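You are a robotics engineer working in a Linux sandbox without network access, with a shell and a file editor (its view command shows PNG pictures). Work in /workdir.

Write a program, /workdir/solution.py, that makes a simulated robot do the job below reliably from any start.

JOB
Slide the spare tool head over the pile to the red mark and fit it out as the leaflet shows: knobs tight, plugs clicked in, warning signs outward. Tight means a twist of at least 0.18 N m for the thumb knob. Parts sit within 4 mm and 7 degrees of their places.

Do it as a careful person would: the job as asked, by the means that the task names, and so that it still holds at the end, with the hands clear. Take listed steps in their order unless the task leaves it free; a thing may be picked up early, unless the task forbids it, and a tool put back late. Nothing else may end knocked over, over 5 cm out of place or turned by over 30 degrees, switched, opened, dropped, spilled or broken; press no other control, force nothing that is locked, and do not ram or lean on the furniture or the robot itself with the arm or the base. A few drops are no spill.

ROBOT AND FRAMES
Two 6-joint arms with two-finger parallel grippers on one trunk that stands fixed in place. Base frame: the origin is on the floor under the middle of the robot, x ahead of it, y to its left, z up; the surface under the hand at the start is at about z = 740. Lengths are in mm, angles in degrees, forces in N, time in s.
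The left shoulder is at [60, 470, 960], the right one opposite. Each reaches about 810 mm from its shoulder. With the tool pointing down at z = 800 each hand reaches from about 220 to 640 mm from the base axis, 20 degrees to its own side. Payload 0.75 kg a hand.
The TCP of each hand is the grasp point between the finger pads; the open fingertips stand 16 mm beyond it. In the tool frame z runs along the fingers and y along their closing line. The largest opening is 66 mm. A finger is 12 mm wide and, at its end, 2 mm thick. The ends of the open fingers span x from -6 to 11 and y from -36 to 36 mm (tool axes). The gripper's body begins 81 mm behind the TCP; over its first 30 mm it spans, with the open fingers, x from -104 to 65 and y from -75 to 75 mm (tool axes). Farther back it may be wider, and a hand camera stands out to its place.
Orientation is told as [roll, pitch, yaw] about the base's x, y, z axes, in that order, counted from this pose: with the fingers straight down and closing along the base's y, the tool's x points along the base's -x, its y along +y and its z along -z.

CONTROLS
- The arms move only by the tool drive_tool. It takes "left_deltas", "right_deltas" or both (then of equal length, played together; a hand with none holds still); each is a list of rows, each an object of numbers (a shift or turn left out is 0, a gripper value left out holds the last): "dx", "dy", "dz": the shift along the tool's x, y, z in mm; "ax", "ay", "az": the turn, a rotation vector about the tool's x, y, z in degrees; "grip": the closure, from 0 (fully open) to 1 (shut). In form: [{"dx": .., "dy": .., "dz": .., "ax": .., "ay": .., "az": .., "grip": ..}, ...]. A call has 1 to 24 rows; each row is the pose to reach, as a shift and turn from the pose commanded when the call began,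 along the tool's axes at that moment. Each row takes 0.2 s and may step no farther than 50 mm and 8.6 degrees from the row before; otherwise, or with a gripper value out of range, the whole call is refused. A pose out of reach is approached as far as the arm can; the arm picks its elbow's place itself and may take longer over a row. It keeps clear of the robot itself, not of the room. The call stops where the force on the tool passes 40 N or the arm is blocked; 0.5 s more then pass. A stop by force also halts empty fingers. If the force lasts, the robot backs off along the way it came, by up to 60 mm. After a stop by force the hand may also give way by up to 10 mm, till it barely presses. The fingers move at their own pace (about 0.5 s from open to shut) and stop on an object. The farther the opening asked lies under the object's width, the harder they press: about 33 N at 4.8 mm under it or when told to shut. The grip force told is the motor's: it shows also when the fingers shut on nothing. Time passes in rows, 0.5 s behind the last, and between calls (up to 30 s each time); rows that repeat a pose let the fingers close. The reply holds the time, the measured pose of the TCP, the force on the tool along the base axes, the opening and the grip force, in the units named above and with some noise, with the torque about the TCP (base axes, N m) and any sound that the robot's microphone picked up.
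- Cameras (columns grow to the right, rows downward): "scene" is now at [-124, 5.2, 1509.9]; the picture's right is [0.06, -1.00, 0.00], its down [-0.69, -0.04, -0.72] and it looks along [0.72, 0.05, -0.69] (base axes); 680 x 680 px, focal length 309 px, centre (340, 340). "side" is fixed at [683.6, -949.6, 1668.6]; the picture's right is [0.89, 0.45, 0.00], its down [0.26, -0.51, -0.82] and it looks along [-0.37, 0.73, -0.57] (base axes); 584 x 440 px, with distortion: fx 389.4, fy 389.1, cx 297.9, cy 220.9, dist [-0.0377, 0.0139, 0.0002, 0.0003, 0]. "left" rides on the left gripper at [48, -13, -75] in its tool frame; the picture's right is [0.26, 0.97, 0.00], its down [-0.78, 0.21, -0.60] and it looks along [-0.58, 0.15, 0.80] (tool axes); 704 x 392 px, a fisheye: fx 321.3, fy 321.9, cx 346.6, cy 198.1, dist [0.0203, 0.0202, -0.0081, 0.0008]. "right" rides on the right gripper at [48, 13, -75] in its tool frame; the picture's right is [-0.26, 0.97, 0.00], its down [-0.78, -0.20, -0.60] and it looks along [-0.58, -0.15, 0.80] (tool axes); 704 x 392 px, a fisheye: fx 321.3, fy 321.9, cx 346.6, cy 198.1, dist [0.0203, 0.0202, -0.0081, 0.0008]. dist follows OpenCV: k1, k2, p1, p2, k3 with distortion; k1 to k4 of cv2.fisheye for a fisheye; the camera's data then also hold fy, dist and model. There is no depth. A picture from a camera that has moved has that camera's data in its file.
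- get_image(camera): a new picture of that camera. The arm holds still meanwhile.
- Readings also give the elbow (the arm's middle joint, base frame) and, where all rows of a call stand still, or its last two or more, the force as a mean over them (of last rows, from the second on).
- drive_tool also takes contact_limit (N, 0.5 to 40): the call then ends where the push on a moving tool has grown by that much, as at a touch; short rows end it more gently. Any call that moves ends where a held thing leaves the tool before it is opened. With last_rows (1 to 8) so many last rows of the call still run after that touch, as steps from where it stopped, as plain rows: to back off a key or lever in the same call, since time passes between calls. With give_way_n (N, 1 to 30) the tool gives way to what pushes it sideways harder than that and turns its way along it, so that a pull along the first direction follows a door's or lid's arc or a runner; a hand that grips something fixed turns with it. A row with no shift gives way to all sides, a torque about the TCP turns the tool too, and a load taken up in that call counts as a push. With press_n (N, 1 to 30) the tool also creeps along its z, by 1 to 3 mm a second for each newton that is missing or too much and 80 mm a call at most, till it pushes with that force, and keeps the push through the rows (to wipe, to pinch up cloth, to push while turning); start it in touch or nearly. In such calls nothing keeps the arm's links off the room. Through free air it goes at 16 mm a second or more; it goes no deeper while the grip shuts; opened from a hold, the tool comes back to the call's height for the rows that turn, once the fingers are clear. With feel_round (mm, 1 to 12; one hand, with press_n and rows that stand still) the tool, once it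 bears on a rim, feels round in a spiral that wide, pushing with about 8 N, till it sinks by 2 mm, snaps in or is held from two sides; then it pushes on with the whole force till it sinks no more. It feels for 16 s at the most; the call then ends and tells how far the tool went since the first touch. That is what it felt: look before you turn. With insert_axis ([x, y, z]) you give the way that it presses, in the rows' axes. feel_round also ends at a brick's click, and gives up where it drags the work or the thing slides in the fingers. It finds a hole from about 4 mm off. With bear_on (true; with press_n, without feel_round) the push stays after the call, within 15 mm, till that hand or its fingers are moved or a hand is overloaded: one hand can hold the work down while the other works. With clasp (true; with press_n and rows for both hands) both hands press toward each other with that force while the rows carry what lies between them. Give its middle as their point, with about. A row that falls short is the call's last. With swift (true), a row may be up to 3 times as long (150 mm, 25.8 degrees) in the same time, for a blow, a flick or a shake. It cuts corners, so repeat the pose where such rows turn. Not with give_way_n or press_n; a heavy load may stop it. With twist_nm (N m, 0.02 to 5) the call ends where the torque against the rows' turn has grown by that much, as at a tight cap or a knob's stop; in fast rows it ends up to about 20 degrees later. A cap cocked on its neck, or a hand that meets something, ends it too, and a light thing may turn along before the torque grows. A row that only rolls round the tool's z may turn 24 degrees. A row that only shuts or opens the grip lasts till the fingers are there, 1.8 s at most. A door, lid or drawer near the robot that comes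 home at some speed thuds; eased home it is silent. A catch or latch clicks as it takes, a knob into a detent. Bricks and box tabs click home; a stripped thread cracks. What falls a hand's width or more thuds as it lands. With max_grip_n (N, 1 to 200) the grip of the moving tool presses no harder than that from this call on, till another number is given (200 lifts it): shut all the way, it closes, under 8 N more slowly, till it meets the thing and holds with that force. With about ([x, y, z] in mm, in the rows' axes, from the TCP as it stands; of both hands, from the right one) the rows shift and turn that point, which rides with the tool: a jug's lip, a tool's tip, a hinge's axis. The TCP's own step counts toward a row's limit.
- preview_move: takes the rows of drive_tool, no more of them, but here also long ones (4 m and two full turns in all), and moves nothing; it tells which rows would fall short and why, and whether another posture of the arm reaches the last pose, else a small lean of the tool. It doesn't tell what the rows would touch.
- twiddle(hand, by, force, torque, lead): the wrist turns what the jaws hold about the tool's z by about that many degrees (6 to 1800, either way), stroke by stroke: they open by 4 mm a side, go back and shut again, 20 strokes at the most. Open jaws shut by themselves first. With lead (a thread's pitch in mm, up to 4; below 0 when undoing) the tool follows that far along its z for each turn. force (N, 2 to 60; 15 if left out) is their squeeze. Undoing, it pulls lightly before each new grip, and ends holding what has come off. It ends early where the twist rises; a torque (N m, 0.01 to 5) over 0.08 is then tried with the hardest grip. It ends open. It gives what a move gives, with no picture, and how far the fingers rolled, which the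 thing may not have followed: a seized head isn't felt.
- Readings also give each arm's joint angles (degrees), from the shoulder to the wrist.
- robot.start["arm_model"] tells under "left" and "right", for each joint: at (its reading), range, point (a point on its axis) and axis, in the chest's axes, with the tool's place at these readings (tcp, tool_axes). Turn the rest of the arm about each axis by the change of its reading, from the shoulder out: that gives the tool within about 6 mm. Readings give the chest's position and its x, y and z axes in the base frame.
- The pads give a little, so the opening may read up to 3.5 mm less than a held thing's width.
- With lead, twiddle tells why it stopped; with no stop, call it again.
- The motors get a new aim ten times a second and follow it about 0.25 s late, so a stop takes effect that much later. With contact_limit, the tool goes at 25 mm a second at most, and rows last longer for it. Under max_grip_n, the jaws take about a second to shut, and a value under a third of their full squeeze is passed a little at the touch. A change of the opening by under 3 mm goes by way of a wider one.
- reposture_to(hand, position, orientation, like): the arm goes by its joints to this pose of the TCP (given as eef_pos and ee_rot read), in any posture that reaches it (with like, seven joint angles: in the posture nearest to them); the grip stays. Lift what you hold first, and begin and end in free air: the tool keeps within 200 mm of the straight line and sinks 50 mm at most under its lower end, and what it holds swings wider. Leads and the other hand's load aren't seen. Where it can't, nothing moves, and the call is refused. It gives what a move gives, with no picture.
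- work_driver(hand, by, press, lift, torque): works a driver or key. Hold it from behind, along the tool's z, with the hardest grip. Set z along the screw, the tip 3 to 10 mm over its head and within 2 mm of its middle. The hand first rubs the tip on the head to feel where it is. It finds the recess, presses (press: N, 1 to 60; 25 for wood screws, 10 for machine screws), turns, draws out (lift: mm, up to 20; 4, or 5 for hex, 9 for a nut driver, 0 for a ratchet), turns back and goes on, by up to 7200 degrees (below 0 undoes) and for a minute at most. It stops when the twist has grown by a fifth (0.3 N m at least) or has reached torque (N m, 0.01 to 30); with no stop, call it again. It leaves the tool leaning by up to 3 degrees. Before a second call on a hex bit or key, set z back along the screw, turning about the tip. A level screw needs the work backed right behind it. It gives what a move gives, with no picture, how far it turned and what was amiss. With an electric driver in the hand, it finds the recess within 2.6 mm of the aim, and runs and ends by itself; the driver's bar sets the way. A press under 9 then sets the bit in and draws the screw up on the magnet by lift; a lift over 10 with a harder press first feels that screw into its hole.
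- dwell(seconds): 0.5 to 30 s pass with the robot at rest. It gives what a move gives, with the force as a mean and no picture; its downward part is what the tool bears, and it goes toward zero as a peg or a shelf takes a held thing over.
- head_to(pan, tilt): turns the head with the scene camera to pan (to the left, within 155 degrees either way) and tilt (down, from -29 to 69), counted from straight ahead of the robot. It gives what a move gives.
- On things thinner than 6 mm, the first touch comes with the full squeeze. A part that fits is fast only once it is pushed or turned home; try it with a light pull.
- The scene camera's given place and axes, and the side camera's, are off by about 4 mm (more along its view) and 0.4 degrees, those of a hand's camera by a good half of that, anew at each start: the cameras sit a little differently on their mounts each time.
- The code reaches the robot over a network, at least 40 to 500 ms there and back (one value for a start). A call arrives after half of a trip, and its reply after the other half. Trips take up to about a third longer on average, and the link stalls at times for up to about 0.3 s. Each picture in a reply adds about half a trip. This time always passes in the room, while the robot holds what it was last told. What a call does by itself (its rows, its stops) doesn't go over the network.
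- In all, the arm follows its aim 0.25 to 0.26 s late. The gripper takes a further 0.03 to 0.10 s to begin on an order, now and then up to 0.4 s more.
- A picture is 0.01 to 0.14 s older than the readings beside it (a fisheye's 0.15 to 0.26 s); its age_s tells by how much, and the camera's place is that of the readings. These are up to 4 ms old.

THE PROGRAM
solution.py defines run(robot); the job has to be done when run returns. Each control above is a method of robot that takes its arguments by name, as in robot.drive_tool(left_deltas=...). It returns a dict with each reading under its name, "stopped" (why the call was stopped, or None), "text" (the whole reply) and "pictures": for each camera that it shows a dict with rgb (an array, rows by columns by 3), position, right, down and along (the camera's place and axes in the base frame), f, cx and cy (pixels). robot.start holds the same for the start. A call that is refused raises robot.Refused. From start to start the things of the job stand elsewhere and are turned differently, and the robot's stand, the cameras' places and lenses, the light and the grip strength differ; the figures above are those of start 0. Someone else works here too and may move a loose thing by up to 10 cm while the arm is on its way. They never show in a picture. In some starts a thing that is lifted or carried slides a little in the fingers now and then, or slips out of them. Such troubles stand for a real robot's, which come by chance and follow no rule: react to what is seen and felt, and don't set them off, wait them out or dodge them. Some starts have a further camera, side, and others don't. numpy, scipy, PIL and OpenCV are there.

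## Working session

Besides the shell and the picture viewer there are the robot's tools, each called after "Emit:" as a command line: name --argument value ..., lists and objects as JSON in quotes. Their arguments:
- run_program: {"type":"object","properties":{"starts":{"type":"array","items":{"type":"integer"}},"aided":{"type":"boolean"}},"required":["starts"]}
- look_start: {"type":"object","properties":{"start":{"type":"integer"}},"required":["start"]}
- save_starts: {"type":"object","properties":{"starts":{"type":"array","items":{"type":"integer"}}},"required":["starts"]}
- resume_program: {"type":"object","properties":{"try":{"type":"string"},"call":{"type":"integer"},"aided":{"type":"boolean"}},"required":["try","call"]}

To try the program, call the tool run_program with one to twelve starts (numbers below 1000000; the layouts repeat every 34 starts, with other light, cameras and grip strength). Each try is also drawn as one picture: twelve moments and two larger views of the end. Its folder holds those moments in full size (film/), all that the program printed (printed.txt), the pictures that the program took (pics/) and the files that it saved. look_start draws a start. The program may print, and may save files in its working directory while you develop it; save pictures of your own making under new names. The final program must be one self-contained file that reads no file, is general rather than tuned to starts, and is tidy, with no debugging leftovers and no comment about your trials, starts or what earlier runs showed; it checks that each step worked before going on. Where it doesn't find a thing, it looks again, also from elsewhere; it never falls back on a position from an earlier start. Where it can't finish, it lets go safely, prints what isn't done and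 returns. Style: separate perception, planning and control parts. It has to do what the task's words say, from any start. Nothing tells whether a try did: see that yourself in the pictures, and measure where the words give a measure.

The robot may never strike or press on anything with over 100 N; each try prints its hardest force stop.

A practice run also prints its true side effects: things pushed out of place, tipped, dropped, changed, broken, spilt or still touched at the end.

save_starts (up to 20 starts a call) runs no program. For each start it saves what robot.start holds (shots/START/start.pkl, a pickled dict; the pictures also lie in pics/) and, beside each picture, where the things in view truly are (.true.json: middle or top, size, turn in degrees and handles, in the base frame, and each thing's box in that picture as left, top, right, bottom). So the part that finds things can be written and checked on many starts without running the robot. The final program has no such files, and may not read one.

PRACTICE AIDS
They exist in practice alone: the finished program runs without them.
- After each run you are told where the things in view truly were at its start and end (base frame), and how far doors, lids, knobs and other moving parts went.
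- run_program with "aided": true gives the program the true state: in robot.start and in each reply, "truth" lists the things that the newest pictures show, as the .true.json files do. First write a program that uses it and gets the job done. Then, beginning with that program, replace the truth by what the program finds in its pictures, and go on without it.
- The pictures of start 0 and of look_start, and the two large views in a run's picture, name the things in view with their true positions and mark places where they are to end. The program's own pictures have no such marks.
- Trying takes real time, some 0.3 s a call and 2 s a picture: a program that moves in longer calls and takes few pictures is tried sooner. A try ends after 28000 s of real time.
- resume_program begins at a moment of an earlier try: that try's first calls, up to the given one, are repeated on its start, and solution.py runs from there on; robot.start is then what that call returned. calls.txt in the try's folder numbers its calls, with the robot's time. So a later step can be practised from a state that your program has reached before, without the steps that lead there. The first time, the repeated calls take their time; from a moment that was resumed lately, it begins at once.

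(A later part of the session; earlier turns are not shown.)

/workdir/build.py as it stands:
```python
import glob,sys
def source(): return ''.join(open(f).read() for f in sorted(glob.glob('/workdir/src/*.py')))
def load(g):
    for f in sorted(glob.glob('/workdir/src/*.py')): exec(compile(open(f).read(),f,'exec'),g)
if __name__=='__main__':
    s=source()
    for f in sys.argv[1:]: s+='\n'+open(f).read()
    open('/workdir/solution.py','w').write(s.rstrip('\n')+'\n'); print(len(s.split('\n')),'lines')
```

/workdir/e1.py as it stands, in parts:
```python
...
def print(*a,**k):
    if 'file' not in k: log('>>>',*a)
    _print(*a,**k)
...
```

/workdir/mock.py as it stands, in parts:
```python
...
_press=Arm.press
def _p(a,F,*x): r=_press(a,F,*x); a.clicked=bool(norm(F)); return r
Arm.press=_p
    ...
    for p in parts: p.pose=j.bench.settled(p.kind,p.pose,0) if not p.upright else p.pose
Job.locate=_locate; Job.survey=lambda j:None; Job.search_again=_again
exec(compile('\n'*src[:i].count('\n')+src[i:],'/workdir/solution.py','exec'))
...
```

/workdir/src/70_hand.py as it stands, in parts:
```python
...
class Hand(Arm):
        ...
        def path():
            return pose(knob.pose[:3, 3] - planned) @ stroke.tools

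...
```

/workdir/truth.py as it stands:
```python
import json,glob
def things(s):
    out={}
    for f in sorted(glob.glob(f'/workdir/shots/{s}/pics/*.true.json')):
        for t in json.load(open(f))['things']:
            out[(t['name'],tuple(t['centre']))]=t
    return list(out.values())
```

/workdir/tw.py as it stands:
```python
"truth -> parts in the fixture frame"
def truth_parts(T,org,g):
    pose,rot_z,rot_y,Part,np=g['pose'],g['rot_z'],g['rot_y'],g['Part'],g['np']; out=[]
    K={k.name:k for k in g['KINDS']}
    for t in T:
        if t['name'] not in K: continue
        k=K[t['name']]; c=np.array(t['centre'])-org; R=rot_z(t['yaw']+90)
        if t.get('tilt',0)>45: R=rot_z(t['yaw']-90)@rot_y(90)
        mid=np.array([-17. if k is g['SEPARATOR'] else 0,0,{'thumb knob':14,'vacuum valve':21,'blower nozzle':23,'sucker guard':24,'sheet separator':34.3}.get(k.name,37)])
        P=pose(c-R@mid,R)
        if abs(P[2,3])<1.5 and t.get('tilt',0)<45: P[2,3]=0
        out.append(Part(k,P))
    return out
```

```bash
cd /workdir && cat src/52_sweeping.py && cat z2.py && cat e1.py
```

```text
# =============================================================================
# Planning: sweeping a part out from behind the frame, where no finger gets at it
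# =============================================================================


def along_lane(points, side):
    """How far out the points are toward one side's end of the lane."""
    return (points[..., 1] + TRAVEL / 2) * outward(side)


def in_lane(part):
    """Whether a part is behind the frame or the racks."""
    return LANE_XS[0] < part.middle[0] < LANE_XS[1] + 10 and abs(along_lane(part.middle, "left")) < RACKS_END


def sweep_end(part, side):
    """How far out a sweep is to bring a part: past the racks, or at first, if it is tall, just past the frame."""
    tall = part.kind is SEPARATOR and along_lane(part.middle, side) < LANE_END - 35
    return LANE_END + 15 if tall else RACKS_END + 35


def ahead_in_lane(bench, part, side):
    """The other parts that a sweep to this side would meet."""
    return [other for other in bench.parts if other is not part and in_lane(other)
            and along_lane(part.middle, side) - 60 < along_lane(other.middle, side) < sweep_end(part, side) + 60]


class Relief:
    """The height of the table and of some things on it, with a margin about them."""

    CELL, CORNER, SHAPE = 2.0, vec(-150, -560), (240, 550)

    def __init__(self, things, margin):
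        cells = np.indices(self.SHAPE).reshape(2, -1).T * self.CELL + self.CORNER
        eye, heights = 1e6 * UP, np.full(len(cells), margin)
        rays = np.c_[cells, 0 * heights] - eye
        for body, where in things:
            entries = body.entries(apply(inverse(where), eye), rays @ where[:3, :3], margin)
            heights = np.maximum(heights, eye[2] * (1 - entries.min(0)))
        self.heights = cv2.dilate(heights.reshape(self.SHAPE), np.ones((1, 7)))

    def lifts(self, points):
        """How far each set of points has to rise to be clear."""
        cells = np.rint((points[..., :2] - self.CORNER) / self.CELL).astype(int).clip(0, np.array(self.SHAPE) - 1)
        return (self.heights[cells[..., 0], cells[..., 1]] - points[..., 2]).max(-1)


class Sweep:
    """One arm's ways to draw the guard, hanging from its fingers, along the lane and past a part.

    It serves as a station for the guard, whose stance is where the hand comes to the lane's end.
    """

    STEP, OVER = 16.0, 85.0         # between the poses; the guard's height on its way in and out
    BEST_X = 132.0                  # where a part is most easily taken, once it is past the frame

    def __init__(self, planner, part, guard):
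        bench, self.planner, self.side = planner.bench, planner, planner.side
        self.relief = Relief(bench.things(guard, part, *ahead_in_lane(bench, part, self.side)) + [bench.leaflet], 3.5)
        skin = apply(part.pose, part.kind.skin)
        self.marks = np.arange(along_lane(skin, self.side).min() - 8, sweep_end(part, self.side) - 8, self.STEP)
        self.x, self.height = part.middle[0], skin[:, 2].max()
        ahead, sense = heading(part.middle - planner.calibration.shoulder), outward(self.side)
        self.tools = np.array([pose(rotation=leaning(ahead + sense * aside, lean) @ rot_z(sense * roll))
                               for aside in range(-30, 61, 10) for lean in range(20, 66, 5)
                               for roll in range(-50, 21, 10)])
        self.floor = np.where(np.abs(GUARD.sites[:, 1]) > 40, 0.0, np.inf)
        self._stances = {}

    def stance(self, grasp):
        if grasp not in self._stances:
            self._stances[grasp] = Stance()
            if self.floor[grasp] < np.inf:
                way_in, _, self.floor[grasp] = self.path(inverse(GUARD.grasps[grasp]))
                self._stances[grasp] = Stance(way_in[0], cost=self.floor[grasp])
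        return self._stances[grasp]

    def path(self, hold):
        """The hand's poses with this hold, in over the part and out low behind it, and their cost."""
        sense, turned = outward(self.side), self.tools[:, :3, :3].swapaxes(1, 2)
        plate, faces = apply(hold, GUARD.body.points) @ turned, turned[:, 1] * sense
        edge = apply(hold, [(0, -45 * np.sign(inverse(hold)[1, 3]), z) for z in (0, GUARD.height)]) @ turned
        points = np.concatenate([plate, np.vstack([finger_skins(4), PALM_SKINS[self.side]]) @ turned], 1)
        bottoms = plate[..., 2].min(1)
        fronts = np.where(plate[..., 2] < bottoms[:, None] + self.height - 10, plate[..., 1] * sense, -np.inf).max(1)
        slants = 4 * np.abs(faces[:, 2]) + np.ptp(edge[..., 2], axis=1) / 10

        def placed(mark, aside, chosen, coarseness):
            """The poses, low and raised, of some turns of the hand at a mark, and their costs."""
            lows = self.tools[chosen]
            lows[:, 0, 3] = x + aside - edge[chosen, :, 0].mean(1)
            lows[:, 1, 3] = (mark - fronts[chosen]) * sense - TRAVEL / 2
            lows[:, 2, 3] = self.relief.lifts(points[chosen, ::coarseness] + lows[:, None, :3, 3])
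            highs = lows.copy()
            highs[:, 2, 3] = np.maximum(lows[:, 2, 3], self.OVER - bottoms[chosen])
            strains = self.planner.strain(lows) + self.planner.strain(highs)
            heights = lows[:, 2, 3] + edge[chosen, :, 2].mean(1)
            steering = 14 * np.abs(faces[chosen, 0] - np.clip((self.BEST_X - x) / 50, -0.45, 0))
            return lows, highs, heights / 3 + abs(aside) / 8 + slants[chosen] + steering + strains / 4

        steps, changes, x = [], np.zeros(len(turned)), self.x
        for mark in self.marks:
            options = []
            for aside in (-6, 0, 6, 12, 18):
                chosen = np.argsort(placed(mark, aside, np.arange(len(turned)), 9)[2] + changes)[:30]
                options += zip(*placed(mark, aside, chosen, 1), changes[chosen])
            step = min(options, key=lambda option: option[2] + option[3])
            if step[2] == np.inf and mark > LANE_END + 45 and len(steps) > 3:
                break
            steps.append(step)
            x += self.STEP * steps[-1][0][0, 1] * sense     # the part goes the way that the guard faces
            changes = 5 * Rotation.from_matrix(turned @ steps[-1][0][:3, :3]).magnitude()
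        lows, highs, costs, _ = zip(*steps)
        return highs[::-1], [*lows, lows[-2], highs[-2]], max(costs) + len(steps) / 10


def plan_sweep(planners, part):
    """For a part in the lane: the guard, the transfers that bring it there, and the sweep. Or None."""
    guards = planners[0].bench.loose(GUARD)
    if guards and in_lane(part) and part is not guards[0]:
        sweeps = [Sweep(planner, part, guards[0]) for planner in planners]
        transfers, cost = Delivery(planners, guards[0]).upright(sweeps)
        if cost < np.inf:
            return guards[0], transfers, sweeps[SIDES.index(transfers[-1].side)]
    return None
from p4 import *
for s in map(int,sys.argv[1:]):
    a,x,y=HARD[s][0]; B,P,org,p=scene(s,a,x,y); t0=time.time()
    g,ts,sw=plan_sweep(P,p)
    print(s,a,f'{time.time()-t0:.0f}s','ahead',[ab[q.kind.name] for q in ahead_in_lane(B,p,sw.side)],round(ts[0].cost),chain(ts[0]))
    hold=inverse(GUARD.grasps[ts[-1].grasp]); A,T,c=sw.path(hold); n=len(sw.marks); pl=sw.planner
    for t,h in list(zip(T,A[::-1]))[::-2][::-1]:
        e=apply(t@hold,[(0,-45*np.sign(inverse(hold)[1,3]),z) for z in (0,47)]); f=t[:3,1]*outward(sw.side)
        print('  ',e.round().ravel(),f'face {heading(f):.0f} tilt {np.degrees(np.arcsin(f[2])):.0f} lean {angle_between(t[:3,2],-UP):.0f} az {heading(t[:3,2]):.0f} room',np.round(pl.room(t,4,B.things(g,p,*ahead_in_lane(B,p,sw.side)),apply(hold,GUARD.skin)),1),'str',round(pl.linkage.stretch(pl.calibration.flange(h))))
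# experiment harness (dev only)
import os,pickle,sys,time,traceback
sys.path.insert(0,'/workdir')
from lay import ab
np.set_printoptions(suppress=True,precision=2,linewidth=170)
N=[0]; _log=open('log.txt','w')
def log(*a): print(*a,file=_log,flush=True)
def f2(x): return '['+' '.join(f'{v:.1f}' for v in np.ravel(x))+']'
def snd(r): return [l[:200] for l in r['text'].split('\n') if l and not l.startswith(('left_','right_','time_s','chest','head pan','stops so far','left joints','right joints'))]
def save(v,tag,**extra):
    os.makedirs('cap',exist_ok=True); N[0]+=1
    pickle.dump(dict(rgb=v.rgb,focal=v.focal,centre=v.centre,warp=v.warp,pose=v.pose,mount=v.mount,width=v.width,head=JOB[0].bench.head[1,3],**extra),open(f'cap/{N[0]:03d}_{tag}.pkl','wb')); return N[0]
def wrap_(owner,name,after=None,before=None):
    f=getattr(owner,name) if not isinstance(owner,dict) else owner[name]
    def g(*a,**k):
        if before: before(*a,**k)
        r=f(*a,**k)
        if after: after(r,*a,**k)
        return r
    if isinstance(owner,dict): owner[name]=g
    else: setattr(owner,name,g)
G=globals(); JOB=[None]; T0=time.time(); _print=print
def print(*a,**k):
    if 'file' not in k: log('>>>',*a)
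    _print(*a,**k)
def now(): return max(h.reading['time_s'] for h in JOB[0].hands.values())
def _held(r,v,kind,hold,screens):
    h,f=r; p=pose(apply(inverse(hold),PINCH)); n=save(v,'held',kind=kind.name,where=v.tool@h)
    log(f'   [{n}] held',f2(twist_between(hold@p,h@p)),round(f.support,2),f.count,'cam',v.fit and round(v.fit.support,2),'w',v.width)
wrap_(G,'fit_held',_held)
def _stand(r,v,part,screens,*x,**k):
    w,f=r; n=save(v,'pre',kind=part.kind.name,where=w); log(f'   [{n}] pre',f2(twist_between(part.pose,w)),round(f.support,2),f.count,'cam',v.fit and (round(v.fit.support,2),v.fit.count))
wrap_(G,'fit_standing',_stand)
def _drive(r,a,*x,**k):
    s=snd(a.reading)
    if s: log('   !',a.side,a.reading['time_s'],s)
wrap_(Arm,'drive',_drive)
wrap_(Hand,'shift_tip',lambda r,a,place,off,*x,**k: log('   tip to',f2(off),f2(a.tip_miss(place)),a.read('wrist_force')))
wrap_(Hand,'settle_tip',lambda r,a,place,off,*x,**k: log('   settle',f2(off),f2(a.tip_miss(place)-off)))
def _seated(r,v,part,screens):
    w,f=r; n=save(v,'seated',kind=part.kind.name,where=w); log(f'   [{n}] seated',ab[part.kind.name],f2(twist_between(part.pose,w)),'z',round(w[2,3],1),round(f.support,2),f.count,'cam',v.fit and round(v.fit.support,2))
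wrap_(G,'fit_seated',_seated)
wrap_(Bench,'move_head',lambda r,b,d:log('   HEAD moved',round(d,1),'to',round(b.head[1,3],1)))
wrap_(Arm,'press',lambda r,a,F,*x:norm(F) and log('   press',F[2],a.read('wrist_force'),f2(a.tool[:3,3])))
wrap_(Arm,'travel',lambda r,a,T,force=0*UP,**k:norm(force) and log('    twist',round(a.twist,2),a.read('wrist_force'),a.width,a.read('finger_force')))
wrap_(Job,'__init__',lambda r,j,robot:JOB.__setitem__(0,j))
wrap_(Job,'locate',lambda r,j:log('located',j.busy.side,now(),f2(j.bench.base[:3,3])))
wrap_(Job,'calibrate',lambda V,j,h:log('cal',h.side,[v.fit and round(v.fit.support,2) for v in V],f2(h.calibration.errors[:6])))
wrap_(Survey,'add',lambda r,s,v:save(v,'sv',fit=v.fit and v.fit.support))
wrap_(Job,'search',lambda r,j,s,w:log('== searched',len(s.views),N[0],now(),' '.join(ab[p.kind.name]+f2(p.pose[:3,3].round()).replace('.0','')+'L'*int(p.pose[2,2]<.9) for p in j.bench.parts if p.seat is None),'missing',[ab[k.name] for k in KINDS if j.bench.missing(k)]))
def _offered(r,v,part,screens,*x):
    w,f=r; n=save(v,'offer',kind=part.kind.name,where=w); log(f'   [{n}] offered',f2(twist_between(part.pose@pose(GUARD.middle),w@pose(GUARD.middle))),round(f.support,2),f.count)
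wrap_(G,'fit_offered',_offered)
wrap_(Hand,'_grip',lambda r,a,*x:log('   grip',a.side,a.width,a.read('finger_force'),a.read('wrist_force')))
def _st(s): return 'held' if s.tool is None else f"{angle_between(s.tool[:3,2],-UP):.0f}/{heading(-s.tool[:2,0]):.0f}"
SEAT=[0,1]
wrap_(Job,'deliver',before=lambda j,part,seat,ts:SEAT.__setitem__(slice(0,2),[seat,len(ts)]))
wrap_(Job,'fetch',before=lambda j,part,g,ts,sw:SEAT.__setitem__(slice(0,2),['F',len(ts)]))
wrap_(Job,'handling',before=lambda j,part,t:log('==',ab[part.kind.name],SEAT[0],t.side,SEAT[1],'g',t.grasp,_st(t.take),_st(t.put),'cost',round(t.cost,1),'t',now()))
wrap_(Arm,'set_opening',lambda r,a,w,sq=None:sq and sq<200 and log('   squeeze',sq,a.width))
def _sweep(hand,plan):
    log('== sweep 0',hand.side,'1 t',now()); tr=hand.travel
    def travel(T,pace=45,**k):
        if pace!=3: return tr(T,pace=pace,**k)
        for i in range(0,len(T),2):
            ok=tr(T[i:i+2],pace=pace,**k); v=hand.picture(); n=save(v,'sweep',kind=GUARD.name,where=hand.part.pose)
            log(f'   [{n}] sweep',f2(twist_between(T[i:i+2][-1],hand.tool)),f2(hand.part.middle),'low',round(apply(hand.part.pose,GUARD.skin)[:,2].min(),1),hand.read('wrist_force'))
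        return ok
    hand.travel=travel
    try: _sw(hand,plan)
    finally: del hand.travel
_sw=Hand.sweep; Hand.sweep=_sweep
wrap_(Hand,'tighten',before=lambda a,k,st:log('== tighten',st.side,st.lean,st.sweep,'t',now()))
wrap_(Hand,'slide',before=lambda a,st:log('== slide',a.side,_st(st),'t',now()))
wrap_(Hand,'square',before=lambda a,p,st:log('== square 0',a.side,'1',_st(st),'t',now()))
TR={}
def _truth(v,a):
    T=a.robot.last.get('truth') or []
    h=[t for t in T if t['name']=='spare tool head']
    for t in T:
        if 'centre' not in t or t['name']=='spare tool head': continue
        c=np.array(t['centre'],float); old=TR.setdefault(t['name'],[])
        if not any(norm(c-o)<4 for o in old):
            near=any(H.part and norm(apply(H.bench.base,c)-H.part.middle)<25 for H in JOB[0].hands.values())
            if not near and now()>150: log('   TRUTH',t['name'],apply(a.bench.base,c).round(),t.get('tilt'))
            old.append(c)
wrap_(Arm,'picture',_truth)
class Spy:
    def __init__(s,r): s._r=r; s.last={}
    def __getattr__(s,n): return getattr(s._r,n)
    def get_image(s,**k): s.last=s._r.get_image(**k); return s.last
_run=run
def run(robot):
    try: _run(Spy(robot))
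    except Exception: log(traceback.format_exc())
    log('real time',round(time.time()-T0),'robot',now(),'MB',__import__('resource').getrusage(0).ru_maxrss//1024,'cpu',round(time.process_time()))
```

```bash
cd /workdir && sed -i 's/a.clicked=bool(norm(F))/a.clicked|=bool(norm(F))/' mock.py && cat p4.py h1.py | head -60 && (time python z2.py 7 0 2>&1 | cut -c1-200)
```

```text
from h1 import *
def chain(t):
    return (chain(t.offer)+' => ' if t.offer else '')+f"{t.side[0]} g{t.grasp}{GUARD.sites[t.grasp][1:].round().astype(int).tolist()} "+(dd(t.take) if t.take.tool is not None else 'held')+'>'+dd(t.put)
def dd(s): return f"{angle_between(s.tool[:3,2],-UP):.0f}/{heading(s.tool[:2,2]):.0f}"
if __name__=='__main__':
  print(len(GUARD.grasps))
  for s in map(int,sys.argv[1:]):
    a,x,y=HARD[s][0]; B,P,org,p=scene(s,a,x,y); t0=time.time()
    g,ts,sw=plan_sweep(P,p); t=ts[0]
    print(s,org[:2],f'{time.time()-t0:.0f}s sweep',round(t.cost,1),chain(t)); t0=time.time()
    g.pose=t.place; r=plan_rest(P,t.side,g,t.grasp); print(f'   {time.time()-t0:.0f}s rest',round(r.cost,1),chain(r),r.place[:3,3].round(),round(heading(r.place[:3,1]))); t0=time.time()
    g.pose=r.place; B.parts.remove(p)
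    for k in KINDS[:-2]:
        for q in B.loose(k): n=B.free_seats(k)[0]; q.pose=B.seat(k,n); q.seat=n
    _,_,ts=plan_step(P,GUARD); print(f'   {time.time()-t0:.0f}s fit',round(ts[0].cost,1),len(ts),chain(ts[0]))
from p1 import *
from scipy.optimize import minimize
HARD={0:[('ss',144,-178),('bn',158,105)],1:[('ls',200,188)],2:[('fs',125,159)],4:[('fs',119,69)],7:[('ss',124,-145),('tk',159,-215),('fs',156,144)],11:[('bn',140,99)],12:[('fs',123,39),('vv',150,192)],14:[('bn',129,125)],16:[('ss',13,-234)],17:[('ss',159,-310)],19:[('ss',122,-196)]}
LF=pickle.load(open('/workdir/leaflets.pkl','rb'))
def true_leaflet(s,org): return LF.get(s,pose((195,-100,0),rot_z(-3)))
def scene(s,a,x,y):
    B,P,org=setup(s); B.head=pose((0,-40,0)); B.leaflet=LEAFLET,true_leaflet(s,org)
    p=min((p for p in B.parts if ab[p.kind.name]==a),key=lambda p:norm(p.pose[:2,3]-(x,y)))
    for step in STEPS:
        if p.kind in step: break
        for k in step:
            for q in B.loose(k): n=B.free_seats(k)[0]; q.pose=B.seat(k,n); q.seat=n
    return B,P,org,p
if __name__=='__main__':
  for s,L in HARD.items():
    for a,x,y in L:
        B,P,org,p=scene(s,a,x,y)
        print(s,a,org[:2],p.pose[:3,3],'yaw',round(heading(p.pose[:3,0])),'D',[round(norm((p.middle-q.calibration.shoulder)[:2])) for q in P],'az',[round(heading(p.middle-q.calibration.shoulder)) for q in P],'leaflet',B.leaflet[1][:2,3],round(heading(B.leaflet[1][:3,0])))
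7 ss 9s ahead ['tk'] 18 r g146[-42, 38] 35/90>45/-1
   [ 163. -112.    9.  117. -115.   17.] face -88 tilt -7 lean 45 az 9 room [ 4.2 13.4] str 599
   [ 164. -152.    6.  118. -151.   14.] face -91 tilt -0 lean 45 az -1 room [ 3.8 16.1] str 597
   [ 164. -184.    6.  117. -183.   14.] face -91 tilt -0 lean 45 az -1 room [ 3.6 16.1] str 578
   [ 169. -216.    3.  123. -215.   12.] face -91 tilt -0 lean 45 az -1 room [3.5 5.6] str 567
   [ 160. -240.    6.  114. -234.   14.] face -98 tilt -7 lean 45 az -1 room [ 5.5 10.3] str 543
0 ss 13s ahead [] 24 r g146[-42, 38] 35/90>45/-14
   [ 172.  -89.    5.  128. -104.   12.] face -74 tilt -23 lean 50 az 36 room [4. 5.] str 598
   [ 180. -129.    7.  135. -141.   12.] face -77 tilt -15 lean 50 az 26 room [3.6 6.6] str 583
   [ 185. -162.    4.  139. -162.   14.] face -96 tilt -21 lean 45 az 16 room [3.2 5.5] str 588
   [ 182. -209.    3.  137. -201.   12.] face -101 tilt -7 lean 45 az -4 room [3.3 6.3] str 596
   [ 173. -240.    3.  130. -224.   12.] face -111 tilt -7 lean 45 az -14 room [3.3 6.5] str 590
real	0m23.443s
user	0m26.091s
sys	0m0.488s
```

```bash
cd /workdir && cat src/50_planning.py
```

```text
# =============================================================================
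# Planning: where the hand can hold a part, and how it gets there
# =============================================================================

WAY_OUT = 45.0              # how far the open hand backs away from a part
LIFT = 35.0                 # how far a part is first raised
CRUISE = 245.0              # the tool's height on long ways


def clearance(points, things, enough, floor=0.0):
    """Least distance from the points to the table and the things, up to enough."""
    least = min(enough, points[:, 2].min() - floor)
    low, high = points.min(0), points.max(0)
    for body, where in things:
        reach, middle = max(least, 0.0), where[:3, :3] @ body.middle + where[:3, 3]
        if norm(middle - middle.clip(low, high)) > body.radius + reach:
            continue
        local = (points - where[:3, 3]) @ where[:3, :3]
        near = (np.abs(local - body.middle) < body.half + reach).all(1)
        if near.any():
            least = min(least, body.distance(local[near]).min())
    return least


class Stance:
    """The hand at a part: its pose, its opening when shut and when open, and the way it comes and goes."""

    def __init__(self, tool=None, width=0.0, spare=0.0, way_out=None, cost=np.inf):
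        self.tool, self.width, self.opening = tool, width, min(width + spare, OPENING)
        self.way_out, self.cost = way_out, cost

    @property
    def outside(self):
        return shifted(self.tool, self.way_out)


class Planner:
    """Plans for one arm."""

    def __init__(self, side, calibration, bench):
        self.side, self.calibration, self.bench = side, calibration, bench
        self.linkage = calibration.linkage

    def strain(self, tools, most=1.0):
        return self.linkage.strain(self.calibration.flange(tools), most)

    def room(self, tool, opening, things, load=None):
        """Clearance of the fingers with their load, and that of the palm and the forearm."""
        fingers = finger_skins(opening) if load is None else np.vstack([finger_skins(opening), load])
        frames = self.linkage.frames(self.linkage.joints(self.calibration.flange(tool)))
        forearm = apply(self.calibration.stand, np.linspace(frames[3][:3, 3], frames[5][:3, 3], 12))
        things = things + [self.bench.leaflet, (TRUNK, self.bench.base)]
        return (clearance(apply(tool, fingers), things, 12.0),
                min(clearance(apply(tool, PALM_SKINS[self.side]), things, 20.0),
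                    clearance(forearm, things[:-1], 50.0) - 30))

    def _crowding(self, tools, opening, things):
        """The cost of coming near things at any of these poses."""
        cost = 0.0
        for tool in tools:
            fingers, palm = self.room(tool, opening, things)
            if fingers < 0.5 or palm < 2:
                return np.inf
            cost = max(cost, max(0, 6 - fingers) / 2 + max(0, 14 - palm) / 4 + max(0, 6 - palm) / 2)
        return cost

    def _brushes(self, tool, opening, way_out, things):
        """Whether the open fingers meet one of the things as they leave."""
        skin = apply(tool, finger_skins(opening))
        return clearance(np.vstack([skin + share * way_out for share in (0, 0.2, 0.4, 0.7)]), things, 2.0, -np.inf) < 1

    def stance(self, tool, width, lift, things, strain, own):
        """The best opening and way out for a hold at this pose, where the part takes up some width.

        own: the part itself, as a list of things, where it may be in the fingers' way.
        """
        best = Stance()
        held = self._crowding([tool, shifted(tool, lift)], width, things)
        for spare, price in ((16, 0.0), (10, 0.4), (6, 1.2)):
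            if held + price + strain >= best.cost:
                break
            for k, way in enumerate((unit(UP - tool[:3, 2]), UP, -tool[:3, 2])):
                tools = np.array([shifted(tool, way * WAY_OUT * share) for share in (0, 0.5, 1)])
                cost = strain + price + 0.05 * k + 0.3 * self.strain(tools[-1])
                if cost + held < best.cost and not (own and self._brushes(tool, width + spare, way * WAY_OUT, own)):
                    cost += max(held, self._crowding(tools, width + spare, things))
                    if cost < best.cost:
                        best = Stance(tool, width, spare, way * WAY_OUT, cost)
        return best

    def _raised(self, tool, height):
        flange = self.calibration.flange(shifted(tool, UP * max(0.0, height - tool[2, 3])))
        return self.calibration.unflange(self.linkage.pulled_in(flange, 8.0))

    def gaze(self, target, aside, lean, distance):
        """A pose, well over the work, in which the camera sees a point beside the fingertips."""
        axes = leaning(heading(target - self.calibration.shoulder) + aside, lean)
        eye, along = self.calibration.seen_mount[:3, 3], self.calibration.seen_mount[:3, 2]
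        sight = unit(0.6 * along - 0.4 * unit(eye))
        return self._raised(pose(target - axes @ (eye + sight * distance), axes), 200)

    def can_hover(self, tool):
        return self.strain(tool) < np.inf and min(self.room(tool, OPENING, self.bench.things())) >= 12

    def route(self, start, goal, opening, things, load=None):
        """Poses to pass through, joint by joint, on a clear way to the goal. A load is carried low."""
        def room(tool):
            sag = min(12.0, 0.15 * min(norm(tool[:3, 3] - end[:3, 3]) for end in (start, goal)))
            return min(self.room(shifted(tool, -sag * UP), opening, things, load))

        def least_room(way):
            joints = self.calibration.joints(np.array([start, *way, goal]))
            legs = [np.linspace(a, b, 2 + int(np.abs(b - a).max() / 1.5)) for a, b in zip(joints, joints[1:])]
            return min(room(self.calibration.tool(q)) for q in np.vstack(legs))

        def between(a, b, share):
            first, last = self.calibration.joints(np.array([a, b]))
            return self.calibration.tool(first + share * (last - first))

        ways, low = [], max(start[2, 3], goal[2, 3])
        if norm(goal[:3, 3] - start[:3, 3]) < 150:
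            ways += [[]] + [[self._raised(end, CRUISE)] for end in (goal, start) if load is None]
        for height in [low, low + 25, low + 50, low + 80] * (load is not None) + [CRUISE, CRUISE + 60]:
            up, over = self._raised(start, height), self._raised(goal, height)
            ways += [[between(up, over, share), over] for share in ((0,) if load is None else (0.6, 0.3, 0))]
        for way_out in (-start[:3, 2], unit(UP - start[:3, 2])):
            back = shifted(start, WAY_OUT * way_out)
            if self.strain(back) < np.inf:
                ways.append([back, self._raised(back, CRUISE), self._raised(goal, CRUISE)])
        enough, rooms = min(room(start), room(goal)) - 1.0, []
        for way in ways:
            rooms.append(least_room(way))
            if rooms[-1] >= enough:
                break
        if max(rooms) < min(enough, 0.0) - 1.0:
            raise Trouble(f"the {self.side} hand has no clear way")
        return ways[int(np.argmax(rooms))] + [goal]


def askew_grasps(kind):
    """Each grasp also with the pads askew to the part, which gives way as they shut; and by how much."""
    skews = list(itertools.product((0, -10, 10, -20, 20), (0,) if kind.round else (0, -12, 12)))
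    hinges = unit(np.cross(kind.grasps[:, :3, 1], UP) + 1e-3 * kind.grasps[:, :3, 2 if kind.round else 0])
    tools = [[nudged(tool, np.r_[0, 0, 0, tilt * hinge + twist * UP], site) for tilt, twist in skews]
             for tool, site, hinge in zip(kind.grasps, kind.sites, hinges)]
    return np.array(tools), np.hypot(*np.transpose(skews))


class Station:
    """A part at one pose, and one arm's best stance there for each of its grasps."""

    def __init__(self, planner, part, where, lift, things, askew=False):
        kind = self.kind = part.kind
        self.planner, self.lift, self.things = planner, lift * UP, things
        lying = bool(where[2, 2] < 0.9)
        self.own = [(kind.body, where)] * (lying or kind is SEPARATOR)
        self.costs = kind.costs + 2 * part.mishaps[planner.side] + 25 * kind.frail * lying
        grasps, skews = askew_grasps(kind) if askew else (kind.grasps[:, None], np.zeros(1))
        self.tools = (where @ kind.symmetries @ grasps[:, :, None]).reshape(len(grasps), -1, 4, 4)
        self.skews = np.repeat(skews, len(kind.symmetries))
        flat = self.tools.reshape(-1, 4, 4)
        strains = (planner.strain(flat) + planner.strain(pose(self.lift) @ flat)) / 2
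        self.strains = np.where(flat[:, 2, 2] < 0.1, strains, np.inf).reshape(len(grasps), -1) + self.skews / 7
        self.floor = self.strains.min(1)        # per grasp, what a stance costs at the least
        self._stances = {}

    def stance(self, grasp):
        if grasp not in self._stances:
            best = Stance()
            for i in np.argsort(self.strains[grasp]):
                if self.strains[grasp, i] >= best.cost:
                    break
                width = self.kind.widths[grasp] + 0.22 * self.skews[i]
                stance = self.planner.stance(self.tools[grasp, i], width, self.lift, self.things,
                                             self.strains[grasp, i], self.own)
                best = min(best, stance, key=lambda s: s.cost)
            self._stances[grasp], self.floor[grasp] = best, best.cost
        return self._stances[grasp]


class Transfer:
    """The cheapest way for one of the arms to bring a part from one pose to another.

    takes and puts hold a station for each arm. The cost is inf where there is no way.
    """

    def __init__(self, takes, puts):
        self.cost = np.inf
        self.offer = None           # the transfer by which the other arm holds the part out, if it does
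        options = [(take.costs[g] + take.floor[g] + put.floor[g], g, take, put)
                   for take, put in zip(takes, puts) for g in range(len(take.floor))]
        for floor, g, take, put in sorted(options, key=lambda option: option[0]):
            if floor >= self.cost:
                break
            cost = take.costs[g] + put.stance(g).cost
            if cost + take.floor[g] < self.cost and cost + take.stance(g).cost < self.cost:
                self.side, self.grasp = take.planner.side, g
                self.take, self.put = take.stance(g), put.stance(g)
                self.place = self.put.tool @ inverse(take.kind.grasps[g])
                self.cost = cost + self.take.cost

    @staticmethod
    def floor(takes, puts):
        return min((take.costs + take.floor + put.floor).min() for take, put in zip(takes, puts))


class Hold:
    """A station that has but one grasp and stance."""

    def __init__(self, planner, kind, grasp, stance):
        self.planner, self.kind, self.costs = planner, kind, np.zeros(len(kind.grasps))
        self.floor = np.where(np.arange(len(kind.grasps)) == grasp, stance.cost, np.inf)
        self.stance = lambda _: stance


class Meeting:
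    """Plans transfers in which the part may pass from hand to hand, in the air between the arms."""

    PRICE, BACK = 8.0, 100.0        # the cost of passing it; how far the hands come and go along their fingers

    def __init__(self, planners, part):
        kind, bench = part.kind, planners[0].bench
        self.planners, self.kind, self.things = planners, kind, bench.things(part)
        middle = apply(bench.base, (410, 0, TABLE_TOP + 230))
        turns = Rotation.random(1500, random_state=0).as_matrix()
        self.places = np.array([pose(middle - rotation @ kind.middle, rotation) for rotation in turns])
        self.strains = [np.array([self._strains(planner, grasp) for grasp in kind.grasps]) for planner in planners]
        left, right = self.strains
        self.costs = self.PRICE + np.array([(strains + right).min(1) for strains in left])    # by left and right grasp
        for z, gap in ((5, 24), (-50, 80), (-110, 170)):
            points = kind.grasps[:, :3, 3] + z * kind.grasps[:, :3, 2]
            self.costs[np.linalg.norm(points[:, None] - points, axis=2) < gap] = np.inf
        self._stances = {}

    def _strains(self, planner, grasp):
        """By place, the strain of an arm that comes to the grasp from its own side and not from below."""
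        tools, strains = self.places @ grasp, np.full(len(self.places), np.inf)
        apt = (tools[:, 2, 2] < 0.1) & (tools[:, 1, 2] * outward(planner.side) < -0.2)
        strains[apt] = planner.strain(tools[apt]) + planner.strain(tools[apt] @ pose(-self.BACK * UP)) / 2
        return strains

    def stances(self, grasps):
        """The left and the right hand's stances where they meet with these grasps."""
        if grasps not in self._stances:
            place = self.places[(self.strains[0][grasps[0]] + self.strains[1][grasps[1]]).argmin()]
            left, right = both = [Stance(tool, self.kind.widths[grasp], 18, -self.BACK * tool[:3, 2], 0.0)
                                  for grasp in grasps for tool in [place @ self.kind.grasps[grasp]]]
            skin = apply(left.tool, np.vstack([finger_skins(left.opening), PALM_SKINS["left"]]))
            room = min(clearance(skin, hand_at("right", right.tool, right.opening), 25.0),
                       *[2 * min(planner.room(tool, stance.opening, self.things)) + 1
                         for planner, stance in zip(self.planners, both) for tool in (stance.tool, stance.outside)])
            self.costs[grasps] += (25 - room) / 5 if room > 9 else np.inf
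            self._stances[grasps] = both
        return self._stances[grasps]

    def _cheapest(self, takes, arm, costs, passes):
        """The cost and the (arm, grasp) of the holds that end with an arm; costs: what follows, by its grasp."""
        costs = costs + takes[arm].costs
        if not passes:
            costs = costs + takes[arm].floor
            return costs.min(), [(arm, costs.argmin())]
        pairs = (self.costs if arm else self.costs.T) + costs
        cost, holds = self._cheapest(takes, 1 - arm, pairs.min(1), passes - 1)
        return cost, holds + [(arm, pairs[holds[-1][1]].argmin())]

    def transfer(self, takes, puts):
        """The last of the transfers from one station to the other. Costs are refined till the cheapest holds stay."""
        holds, last = [], None
        while holds != last:
            last, (cost, holds) = holds, min(self._cheapest(takes, arm, puts[arm].floor, passes)
                                             for arm in (0, 1) for passes in range(3))
            if cost == np.inf:
                return Transfer([], [])
            stances = [takes[holds[0][0]].stance(holds[0][1])]
            for giver, taker in zip(holds, holds[1:]):
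                both = self.stances(tuple(grasp for _, grasp in sorted((giver, taker))))
                stances += [both[giver[0]], both[taker[0]]]
            stances.append(puts[holds[-1][0]].stance(holds[-1][1]))
        transfer = None
        for (arm, grasp), take, put in zip(holds, stances[::2], stances[1::2]):
            offer, transfer = transfer, Transfer(*[[Hold(self.planners[arm], self.kind, grasp, stance)]
                                                   for stance in (take, put)])
            transfer.offer, transfer.cost = offer, cost
        return transfer


def transfers_of(planners, part):
    """The function that plans a part's transfers from station to station."""
    passes = part.kind.topples or part.kind is SEPARATOR and not part.upright
    return Meeting(planners, part).transfer if passes else Transfer


def stations(planners, part, where, lift, askew=False):
    things = planners[0].bench.things(part)
    return [Station(planner, part, where, lift, things, askew) for planner in planners]


def free_spots(bench, part, lying=False):
    """Clear places on the table, before the robot, where the part can be stood, or laid."""
    kind, things = part.kind, bench.things(part)
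    if lying:
        options = kind.rests[1:], (-145, -175), range(-320, 321, 80), range(0, 360, 45)
    else:
        yaws = () if kind.topples else (0,) if kind.round else (0, -40, 40, -90, 90)
        options = kind.rests[:1], (-125, -150, -175), range(-320, 321, 40), yaws
    for rest, x, y, yaw in itertools.product(*options):
        spot = pose(rotation=rot_z(yaw)) @ rest
        centre = apply(spot, kind.middle * lying)
        spot = shifted(spot, (x - centre[0], apply(bench.base, (400, y, 0))[1] - centre[1], 0))
        if clearance(apply(spot, kind.skin), things, 30.0, floor=-np.inf) >= 30 - 10 * lying:
            yield spot


class Delivery:
    """Plans the transfers that bring a part to a seat, if need be by way of the table."""

    def __init__(self, planners, part):
        self.planners, self.part, self.bench = planners, part, planners[0].bench
        self.start = stations(planners, part, part.pose, LIFT, askew=True)
        self.transfer, self._spots = transfers_of(planners, part), {}

    def spots(self, lying):
        if lying not in self._spots:
            self._spots[lying] = [stations(self.planners, self.part, spot, LIFT)
                                  for spot in free_spots(self.bench, self.part, lying)]
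        return self._spots[lying]

    def plan(self, seat):
        """The transfers and their cost, which is inf where there is no way."""
        kind = self.part.kind
        end = stations(self.planners, self.part, shifted(self.bench.seat(kind, seat), kind.short * UP),
                       kind.high - kind.short)
        transfers, cost = self.upright(end)
        return (transfers, cost) if cost < np.inf else self._laid_down_first(end)

    def upright(self, end, start=None):
        """Straight to the end, or with a stop on the table where the part is stood."""
        start = start or self.start
        best, relay = [self.transfer(start, end)], self.part.kind.relay
        cost = best[0].cost
        if cost > relay + 3:
            def floor(spot):
                return relay + Transfer.floor(start, spot) + Transfer.floor(spot, end)

            for spot in sorted(self.spots(False), key=floor)[:60]:
                if floor(spot) < cost - 0.5:
                    hops = [Transfer(start, spot), Transfer(spot, end)]
                    if relay + hops[0].cost + hops[1].cost < cost:
                        best, cost = hops, relay + hops[0].cost + hops[1].cost
        return best, cost

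    def aside(self):
        """The transfer to a free spot on the table; its cost is inf where there is none."""
        spots = sorted(self.spots(not self.part.upright), key=lambda spot: Transfer.floor(self.start, spot))
        return min([Transfer(self.start, spot) for spot in spots[:20] or [[]]], key=lambda transfer: transfer.cost)

    def _laid_down_first(self, end):
        """For a part that lies badly: it is first laid where it is easier to take."""
        def floor(spot):
            return Transfer.floor(self.start, spot) + min(Transfer.floor(spot, end), 25)

        if any(station.stance(grasp).cost < np.inf for station in self.start for grasp in range(len(station.floor))):
            hops = ((Transfer(self.start, spot), spot) for spot in sorted(self.spots(True), key=floor))
            for hop, spot in itertools.islice(((hop, spot) for hop, spot in hops if hop.cost < np.inf), 12):
                rest, cost = self.upright(end, spot)
                if cost < np.inf:
                    return [hop] + rest, hop.cost + 10 + cost
        return [], np.inf


def plan_rest(planners, side, part, grasp):
    """The transfer that stands, or else lays, a held part on the table; or None."""
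    held = [Hold(planner, part.kind, grasp, Stance(cost=0.0 if planner.side == side else np.inf))
            for planner in planners]
    transfer = transfers_of(planners, part)
    for lying, most in ((False, 6), (True, np.inf)):
        best = Transfer([], [])
        spots = free_spots(planners[0].bench, part, lying)
        for spot in sorted(spots, key=lambda spot: norm(spot[:3, 3] - part.middle)):
            if best.cost > 2.5:
                best = min(best, transfer(held, stations(planners, part, spot, LIFT)), key=lambda option: option.cost)
        if best.cost < most:
            return best
    return None


def plan_step(planners, kind):
    """Share the loose parts of a kind among its free seats: (part, seat, transfers) of the first."""
    bench = planners[0].bench
    parts, seats = bench.loose(kind), bench.free_seats(kind)
    deliveries = [Delivery(planners, part) for part in parts]
    plans = {(delivery.part, seat): delivery.plan(seat) for delivery in deliveries for seat in seats}

    def cost(pairing):
        return min(plans[pairing][1], 1000.0)

    shares = [list(zip(some, order)) for some in itertools.permutations(parts)
              for order in itertools.permutations(seats)]
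    first = min(min(shares, key=lambda share: sum(map(cost, share))), key=cost, default=None)
    return (*first, plans[first][0]) if first and cost(first) < 1000 else None


def plan_slide(planners, distance):
    """The arm, and its stance, that can move the head's handle by a distance along y."""
    bench = planners[0].bench
    handle, things = Part(GRIP, bench.head), [thing for thing in bench.things() if thing[0] is not HEAD]
    ends = [[Station(planner, handle, shifted(bench.head, HANDLE + (0, y, 3)), 5, things) for planner in planners]
            for y in (0, distance)]
    return Transfer(*ends)


def plan_squaring(planners, separator):
    """The arm, and its stance, that can push a fitted separator's web against the plate."""
    before = stations(planners, Part(WEB, separator.pose), separator.pose, 5)
    return Transfer(before, before)


class Stroke:
    """The longest clockwise sweep that an arm can make about a knob, with its hand at some lean."""

    STEP, OPENING = 8.0, 42.0

    def __init__(self, planner, knob, lean):
        self.side, self.lean = planner.side, lean
        things, grip = planner.bench.things(knob), apply(knob.pose, KNOB_GRIP)
        ahead = heading(grip - planner.calibration.shoulder)

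        def tool(azimuth):
            axes = leaning(ahead + azimuth, lean)
            return pose(grip - axes[:, 2] * PINCH[2], axes)

        def free(azimuth):
            fingers, palm = planner.room(tool(azimuth), self.OPENING, things)
            stretch = planner.linkage.stretch(planner.calibration.flange(tool(azimuth)))
            return planner.strain(tool(azimuth)) < np.inf and stretch < 596 and fingers > 3 and palm > 8

        left, right = (list(itertools.takewhile(free, np.arange(0, end, np.sign(end) * self.STEP)))
                       for end in (155, -155))
        self.tools = np.array([tool(azimuth) for azimuth in left[:0:-1] + right])
        self.sweep = self.STEP * (len(self.tools) - 1)
        self.cost = 360 / self.sweep + lean / 12 if self.sweep > 0 else np.inf


def plan_stroke(planners, knob):
    return min((Stroke(planner, knob, lean) for planner in planners for lean in (0, 12, 18, 24, 32, 40, 48)),
               key=lambda stroke: stroke.cost)


def holding(kind, place, hold, tool):
    """The tool's pose, next to the given one, that puts a held part at a place."""
    if not kind.round:
        return min((place @ symmetry @ inverse(hold) for symmetry in kind.symmetries),
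                   key=lambda option: norm(twist_between(tool, option)[3:]))
    axes = aligning((tool @ hold)[:3, 2], place[:3, 2]) @ tool[:3, :3]
    return pose(place[:3, 3] - axes @ hold[:3, 3], axes)


def centred(hold, kind, grasp):
    """The part's pose in the tool's frame once the shutting fingers have centred it."""
    across = min((symmetry @ kind.grasps[grasp] for symmetry in kind.symmetries),
                 key=lambda tool: norm(turn_vector(hold @ tool)))
    pinch = apply(hold @ across, PINCH)
    twist = np.r_[0, -pinch[1], 0, turn_vector(aligning((hold @ across)[:3, 1], vec(0, 1, 0)))]
    return nudged(hold, twist, pinch)


class Lookouts:
    """The poses from which one arm can overlook the table, and how well each shows each point."""

    def __init__(self, planner, view, points):
        self.planner, self.tools, self.eyes, shown = planner, [], [], []
        bench, mount, view = planner.bench, planner.calibration.seen_mount, copy.copy(view)
        depth = depth_image(view, view.fingers())
        over_table = [(apply(bench.base, (x, y, TABLE_TOP + z)), range(-90, 91, 30), (-25, -5, 15, 35), (0,))
                      for x, y, z in itertools.product(range(270, 790, 85), range(-560, 561, 112), (250, 330))]
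        over_lane = [(vec(x, y, z), (-25, 0, 25), (20, 40, 60), (-120, -80, -40, 40, 80, 120))
                      for x, y, z in itertools.product((100, 135), range(-360, 321, 85), (190, 250))]
        for eye, *turns in over_table + over_lane:
            ahead = heading(eye - planner.calibration.shoulder)
            axes = [leaning(ahead + aside, lean) @ rot_z(roll) for aside, lean, roll in itertools.product(*turns)]
            tools = np.array([pose(eye - rotation @ mount[:3, 3], rotation) for rotation in axes])
            tools = tools[planner.strain(tools) < 2.5]
            if len(tools):
                near = ((520 - np.linalg.norm(points - eye, axis=1)) / 200).clip(0, 1)
                near *= ~hidden(eye, points, bench.fixture(), 2.0)
            for tool in tools:
                view.pose = tool @ mount
                pixels = view.project(points)
                shown.append(near * view.shows(pixels, 25) * (sample(depth, pixels)[:, 0] > 1000))
                self.tools.append(tool)
                self.eyes.append(eye)
        self.shown, self.worth = np.array(shown, np.float32), np.ones(len(shown))

    def best(self, wishes):
        """The number and the merit of the pose that shows most of what is wished for."""
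        merits = self.shown @ wishes * self.worth
        for number in np.argsort(-merits):
            if self.planner.can_hover(self.tools[number]):
                return number, merits[number]
            self.worth[number] = 0
        return 0, 0.0

    def forget(self):
        self.worth[:] = 1

    def used(self, number):
        """Later views had better be from elsewhere."""
        self.worth *= np.clip(np.linalg.norm(self.eyes - self.eyes[number], axis=1) / 200, 0.3, 1)
```

```bash
cd /workdir && python build.py e1.py && (timeout 500 python mock.py 7 > /tmp/m7.txt 2>&1 & timeout 500 python mock.py 12 > /tmp/m12.txt 2>&1; wait); cut -c1-150 /tmp/m7.txt | head -60; echo; cut -c1-150 /tmp/m12.txt | head -70
```

```text
3119 lines
== slide left 40/-40 t 2.0
== ss 0 right 1 g 8 20/-101 20/-0 cost 2.8 t 10.0
== tk F right 1 g 32 53/98 50/-30 cost 11.6 t 24.0
== sg F right 1 g 146 35/-90 45/-15 cost 18.1 t 39.0
== sweep 0 right 1 t 47.0
== sg F left 1 g 185 55/-5 12/-45 cost 11.9 t 59.0
== sg F right 1 g 146 held 29/145 cost 11.9 t 59.0
== ss 1 right 2 g 29 28/-24 20/90 cost 5.5 t 79.0
== ss 1 left 1 g 8 20/-90 20/-0 cost 2.2 t 94.0
== tk 0 right 1 g 7 10/30 10/40 cost 0.1 t 108.0
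== tighten right 0 304.0 t 122.0
== tk 1 left 1 g 9 30/-60 30/-40 cost 0.6 t 164.0
== tighten left 0 304.0 t 179.0
== ls 1 left 1 g 9 30/-10 30/-40 cost 1.5 t 221.0
== ls 0 left 1 g 10 40/-99 40/-60 cost 3.5 t 238.0
== fs 0 right 1 g 9 30/60 30/40 cost 0.7 t 254.0
== fs 1 left 1 g 30 36/11 30/-40 cost 10.1 t 272.0
== vv 0 left 1 g 32 50/47 50/-30 cost 8.7 t 289.0
== bn 1 left 1 g 9 30/-1 30/-30 cost 2.1 t 306.0
== bn 0 left 1 g 30 30/-47 30/-50 cost 3.3 t 323.0
== sg 0 right 1 g 51 45/-8 30/90 cost 19.4 t 339.0
== sg 0 left 1 g 178 0/-45 47/13 cost 19.4 t 339.0
>>> Trying again: the sucker guard sits badly.
== sg 0 right 1 g 52 38/-13 40/90 cost 32.9 t 374.0
== sg 0 left 1 g 178 41/-22 57/9 cost 32.9 t 374.0
== sg 0 right 1 g 142 35/-90 50/5 cost 32.9 t 374.0
>>> Trying again: the sucker guard sits badly.
== sg 0 right 1 g 146 53/-3 35/-90 cost 32.9 t 418.0
== sg 0 left 1 g 163 50/6 37/-31 cost 32.9 t 418.0
== sg 0 right 1 g 136 40/90 42/-20 cost 32.9 t 418.0
>>> Trying again: the sucker guard sits badly.
== sg 0 right 1 g 147 55/6 45/-90 cost 33.1 t 462.0
== sg 0 left 1 g 163 50/6 37/-31 cost 33.1 t 462.0
== sg 0 right 1 g 136 40/90 42/-20 cost 33.1 t 462.0
>>> Trying again: the sucker guard sits badly.
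== sg 0 right 1 g 53 50/16 50/90 cost 33.5 t 506.0
== sg 0 left 1 g 178 41/-22 40/57 cost 33.5 t 506.0
== sg 0 right 1 g 142 35/-90 50/5 cost 33.5 t 506.0
>>> Trying again: the sucker guard sits badly.
== sg 0 left 1 g 143 52/-20 45/90 cost 33.6 t 550.0
== sg 0 right 1 g 148 41/-29 39/21 cost 33.6 t 550.0
== sg 0 left 1 g 52 40/-90 50/4 cost 33.6 t 550.0
>>> Trying again: the sucker guard sits badly.
== sg 0 left 1 g 142 54/-12 35/90 cost 33.7 t 596.0
== sg 0 right 1 g 148 41/-29 39/21 cost 33.7 t 596.0
== sg 0 left 1 g 52 40/-90 50/4 cost 33.7 t 596.0
>>> Trying again: the sucker guard sits badly.
== sg 0 left 1 g 136 51/-16 40/-90 cost 33.9 t 641.0
== sg 0 right 1 g 193 48/22 40/-51 cost 33.9 t 641.0
== sg 0 left 1 g 147 45/90 45/-19 cost 33.9 t 641.0
>>> Trying again: the sucker guard sits badly.
== sg 0 right 1 g 24 38/-13 40/90 cost 34.0 t 687.0
== sg 0 left 1 g 184 52/-21 57/9 cost 34.0 t 687.0
== sg 0 right 1 g 143 45/-90 39/14 cost 34.0 t 687.0
>>> Trying again: the sucker guard sits badly.
== sg 0 right 1 g 23 45/-8 30/90 cost 34.3 t 732.0
== sg 0 left 1 g 184 52/-21 47/13 cost 34.3 t 732.0
== sg 0 right 1 g 143 45/-90 39/14 cost 34.3 t 732.0
>>> Trying again: the sucker guard sits badly.
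== sg 0 right 1 g 114 54/1 40/-90 cost 34.5 t 776.0

== slide left 50/-10 t 2.0
== ss 0 right 1 g 8 20/29 20/-0 cost 3.2 t 10.0
>>> Not done: 1 x sheet separator not fitted; 2 x thumb knob not fitted; 2 x lifting sucker not fitted; 2 x forwarding s
real time 1 robot 25.0 MB 111 cpu 2
Not done: 1 x sheet separator not fitted; 2 x thumb knob not fitted; 2 x lifting sucker not fitted; 2 x forwarding sucker not fitted; 1 x vacuum valve
```

```bash
cd /workdir && cat > /tmp/q.py <<'E'
import sys; sys.path.insert(0,'/workdir')
from truth import things
for t in things(12): print(t['name'],t.get('centre'),t.get('yaw',t.get('turn')))
E
python /tmp/q.py; cat tw.py; grep -h "searched" runs/04[0-6]_start12/log.txt | head -3 | cut -c1-500
```

```text
lifting sucker [407.0, 382.0, 777.0] 27.0
forwarding sucker [713.0, 109.0, 777.0] 45.0
rear guide [595.0, -240.0, 777.0] -90.0
lifting sucker [532.0, 486.0, 777.0] -18.0
forwarding sucker [387.0, -25.0, 777.0] -13.0
sheet separator [413.0, -278.0, 774.0] -61.0
rear guide [595.0, -330.0, 777.0] -90.0
sucker guard [665.0, -285.0, 764.0] -90.0
blower nozzle [450.0, 524.0, 763.0] -61.0
thumb knob [449.0, -440.0, 754.0] 36.0
blower nozzle [421.0, 298.0, 763.0] -128.0
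thumb knob [430.0, -110.0, 754.0] -173.0
vacuum valve [740.0, 262.0, 761.0] -15.0
spare tool head [589.0, 71.0, 836.0] None
"truth -> parts in the fixture frame"
def truth_parts(T,org,g):
    pose,rot_z,rot_y,Part,np=g['pose'],g['rot_z'],g['rot_y'],g['Part'],g['np']; out=[]
    K={k.name:k for k in g['KINDS']}
    for t in T:
        if t['name'] not in K: continue
        k=K[t['name']]; c=np.array(t['centre'])-org; R=rot_z(t['yaw']+90)
        if t.get('tilt',0)>45: R=rot_z(t['yaw']-90)@rot_y(90)
        mid=np.array([-17. if k is g['SEPARATOR'] else 0,0,{'thumb knob':14,'vacuum valve':21,'blower nozzle':23,'sucker guard':24,'sheet separator':34.3}.get(k.name,37)])
        P=pose(c-R@mid,R)
        if abs(P[2,3])<1.5 and t.get('tilt',0)<45: P[2,3]=0
        out.append(Part(k,P))
    return out
== searched 37 38 192.2 rg[5 -310 0] rg[5 -400 0] sg[75 -356 0] bn[-169 228 0] bn[-140 454 0] vv[152 192 0] fs[-203 -95 0] ls[-184 313 0] ls[-58 416 0] tk[-142 -510 0] tk[-160 -180 0] ss[78 -551 0] ss[-161 -340 0] fs[124 37 0] missing []
== searched 3 56 304.1 rg[5 -310 0] sg[-154 93 0] bn[-169 228 0] bn[-140 454 0] vv[152 192 0] fs[-203 -95 0] ls[-184 313 0] ls[-58 416 0] tk[-142 -510 0] tk[-160 -180 0] ss[78 -551 0] ss[-161 -340 0] fs[124 37 0] rg[6 -400 0] missing []
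== searched 31 32 154.2 rg[5 -310 0] rg[5 -400 0] sg[76 -356 0] bn[-140 454 0] bn[-169 228 0] vv[151 192 0] fs[-203 -95 0] ls[-184 313 0] ls[-58 416 0] tk[-142 -510 0] tk[-160 -180 0] ss[78 -551 0] ss[-161 -339 0] fs[124 38 0] missing []
```

```bash
cd /workdir && sed -i 's/^Job.locate=_locate;/Survey.signs_shown=lambda s,w:w; Job.locate=_locate;/' mock.py && timeout 560 python mock.py 7 | tail -8 | cut -c1-150; df -h /workdir | tail -1; cp -r src src_047
```

```text
== sg 0 right 1 g 51 45/-8 30/90 cost 19.4 t 339.0
== sg 0 left 1 g 178 0/-45 47/13 cost 19.4 t 339.0
== rg 0 right 1 g 92 20/90 20/90 cost 1.4 t 371.0
== rg 1 right 2 g 91 10/90 10/130 cost 1.4 t 388.0
== rg 1 left 1 g 93 30/-50 30/-90 cost 1.1 t 401.0
>>> The head stands at the mark and is fitted out.
real time 87 robot 420.0 MB 262 cpu 91
The head stands at the mark and is fitted out.
/dev/vda        252G   11G   71G  13% /
```

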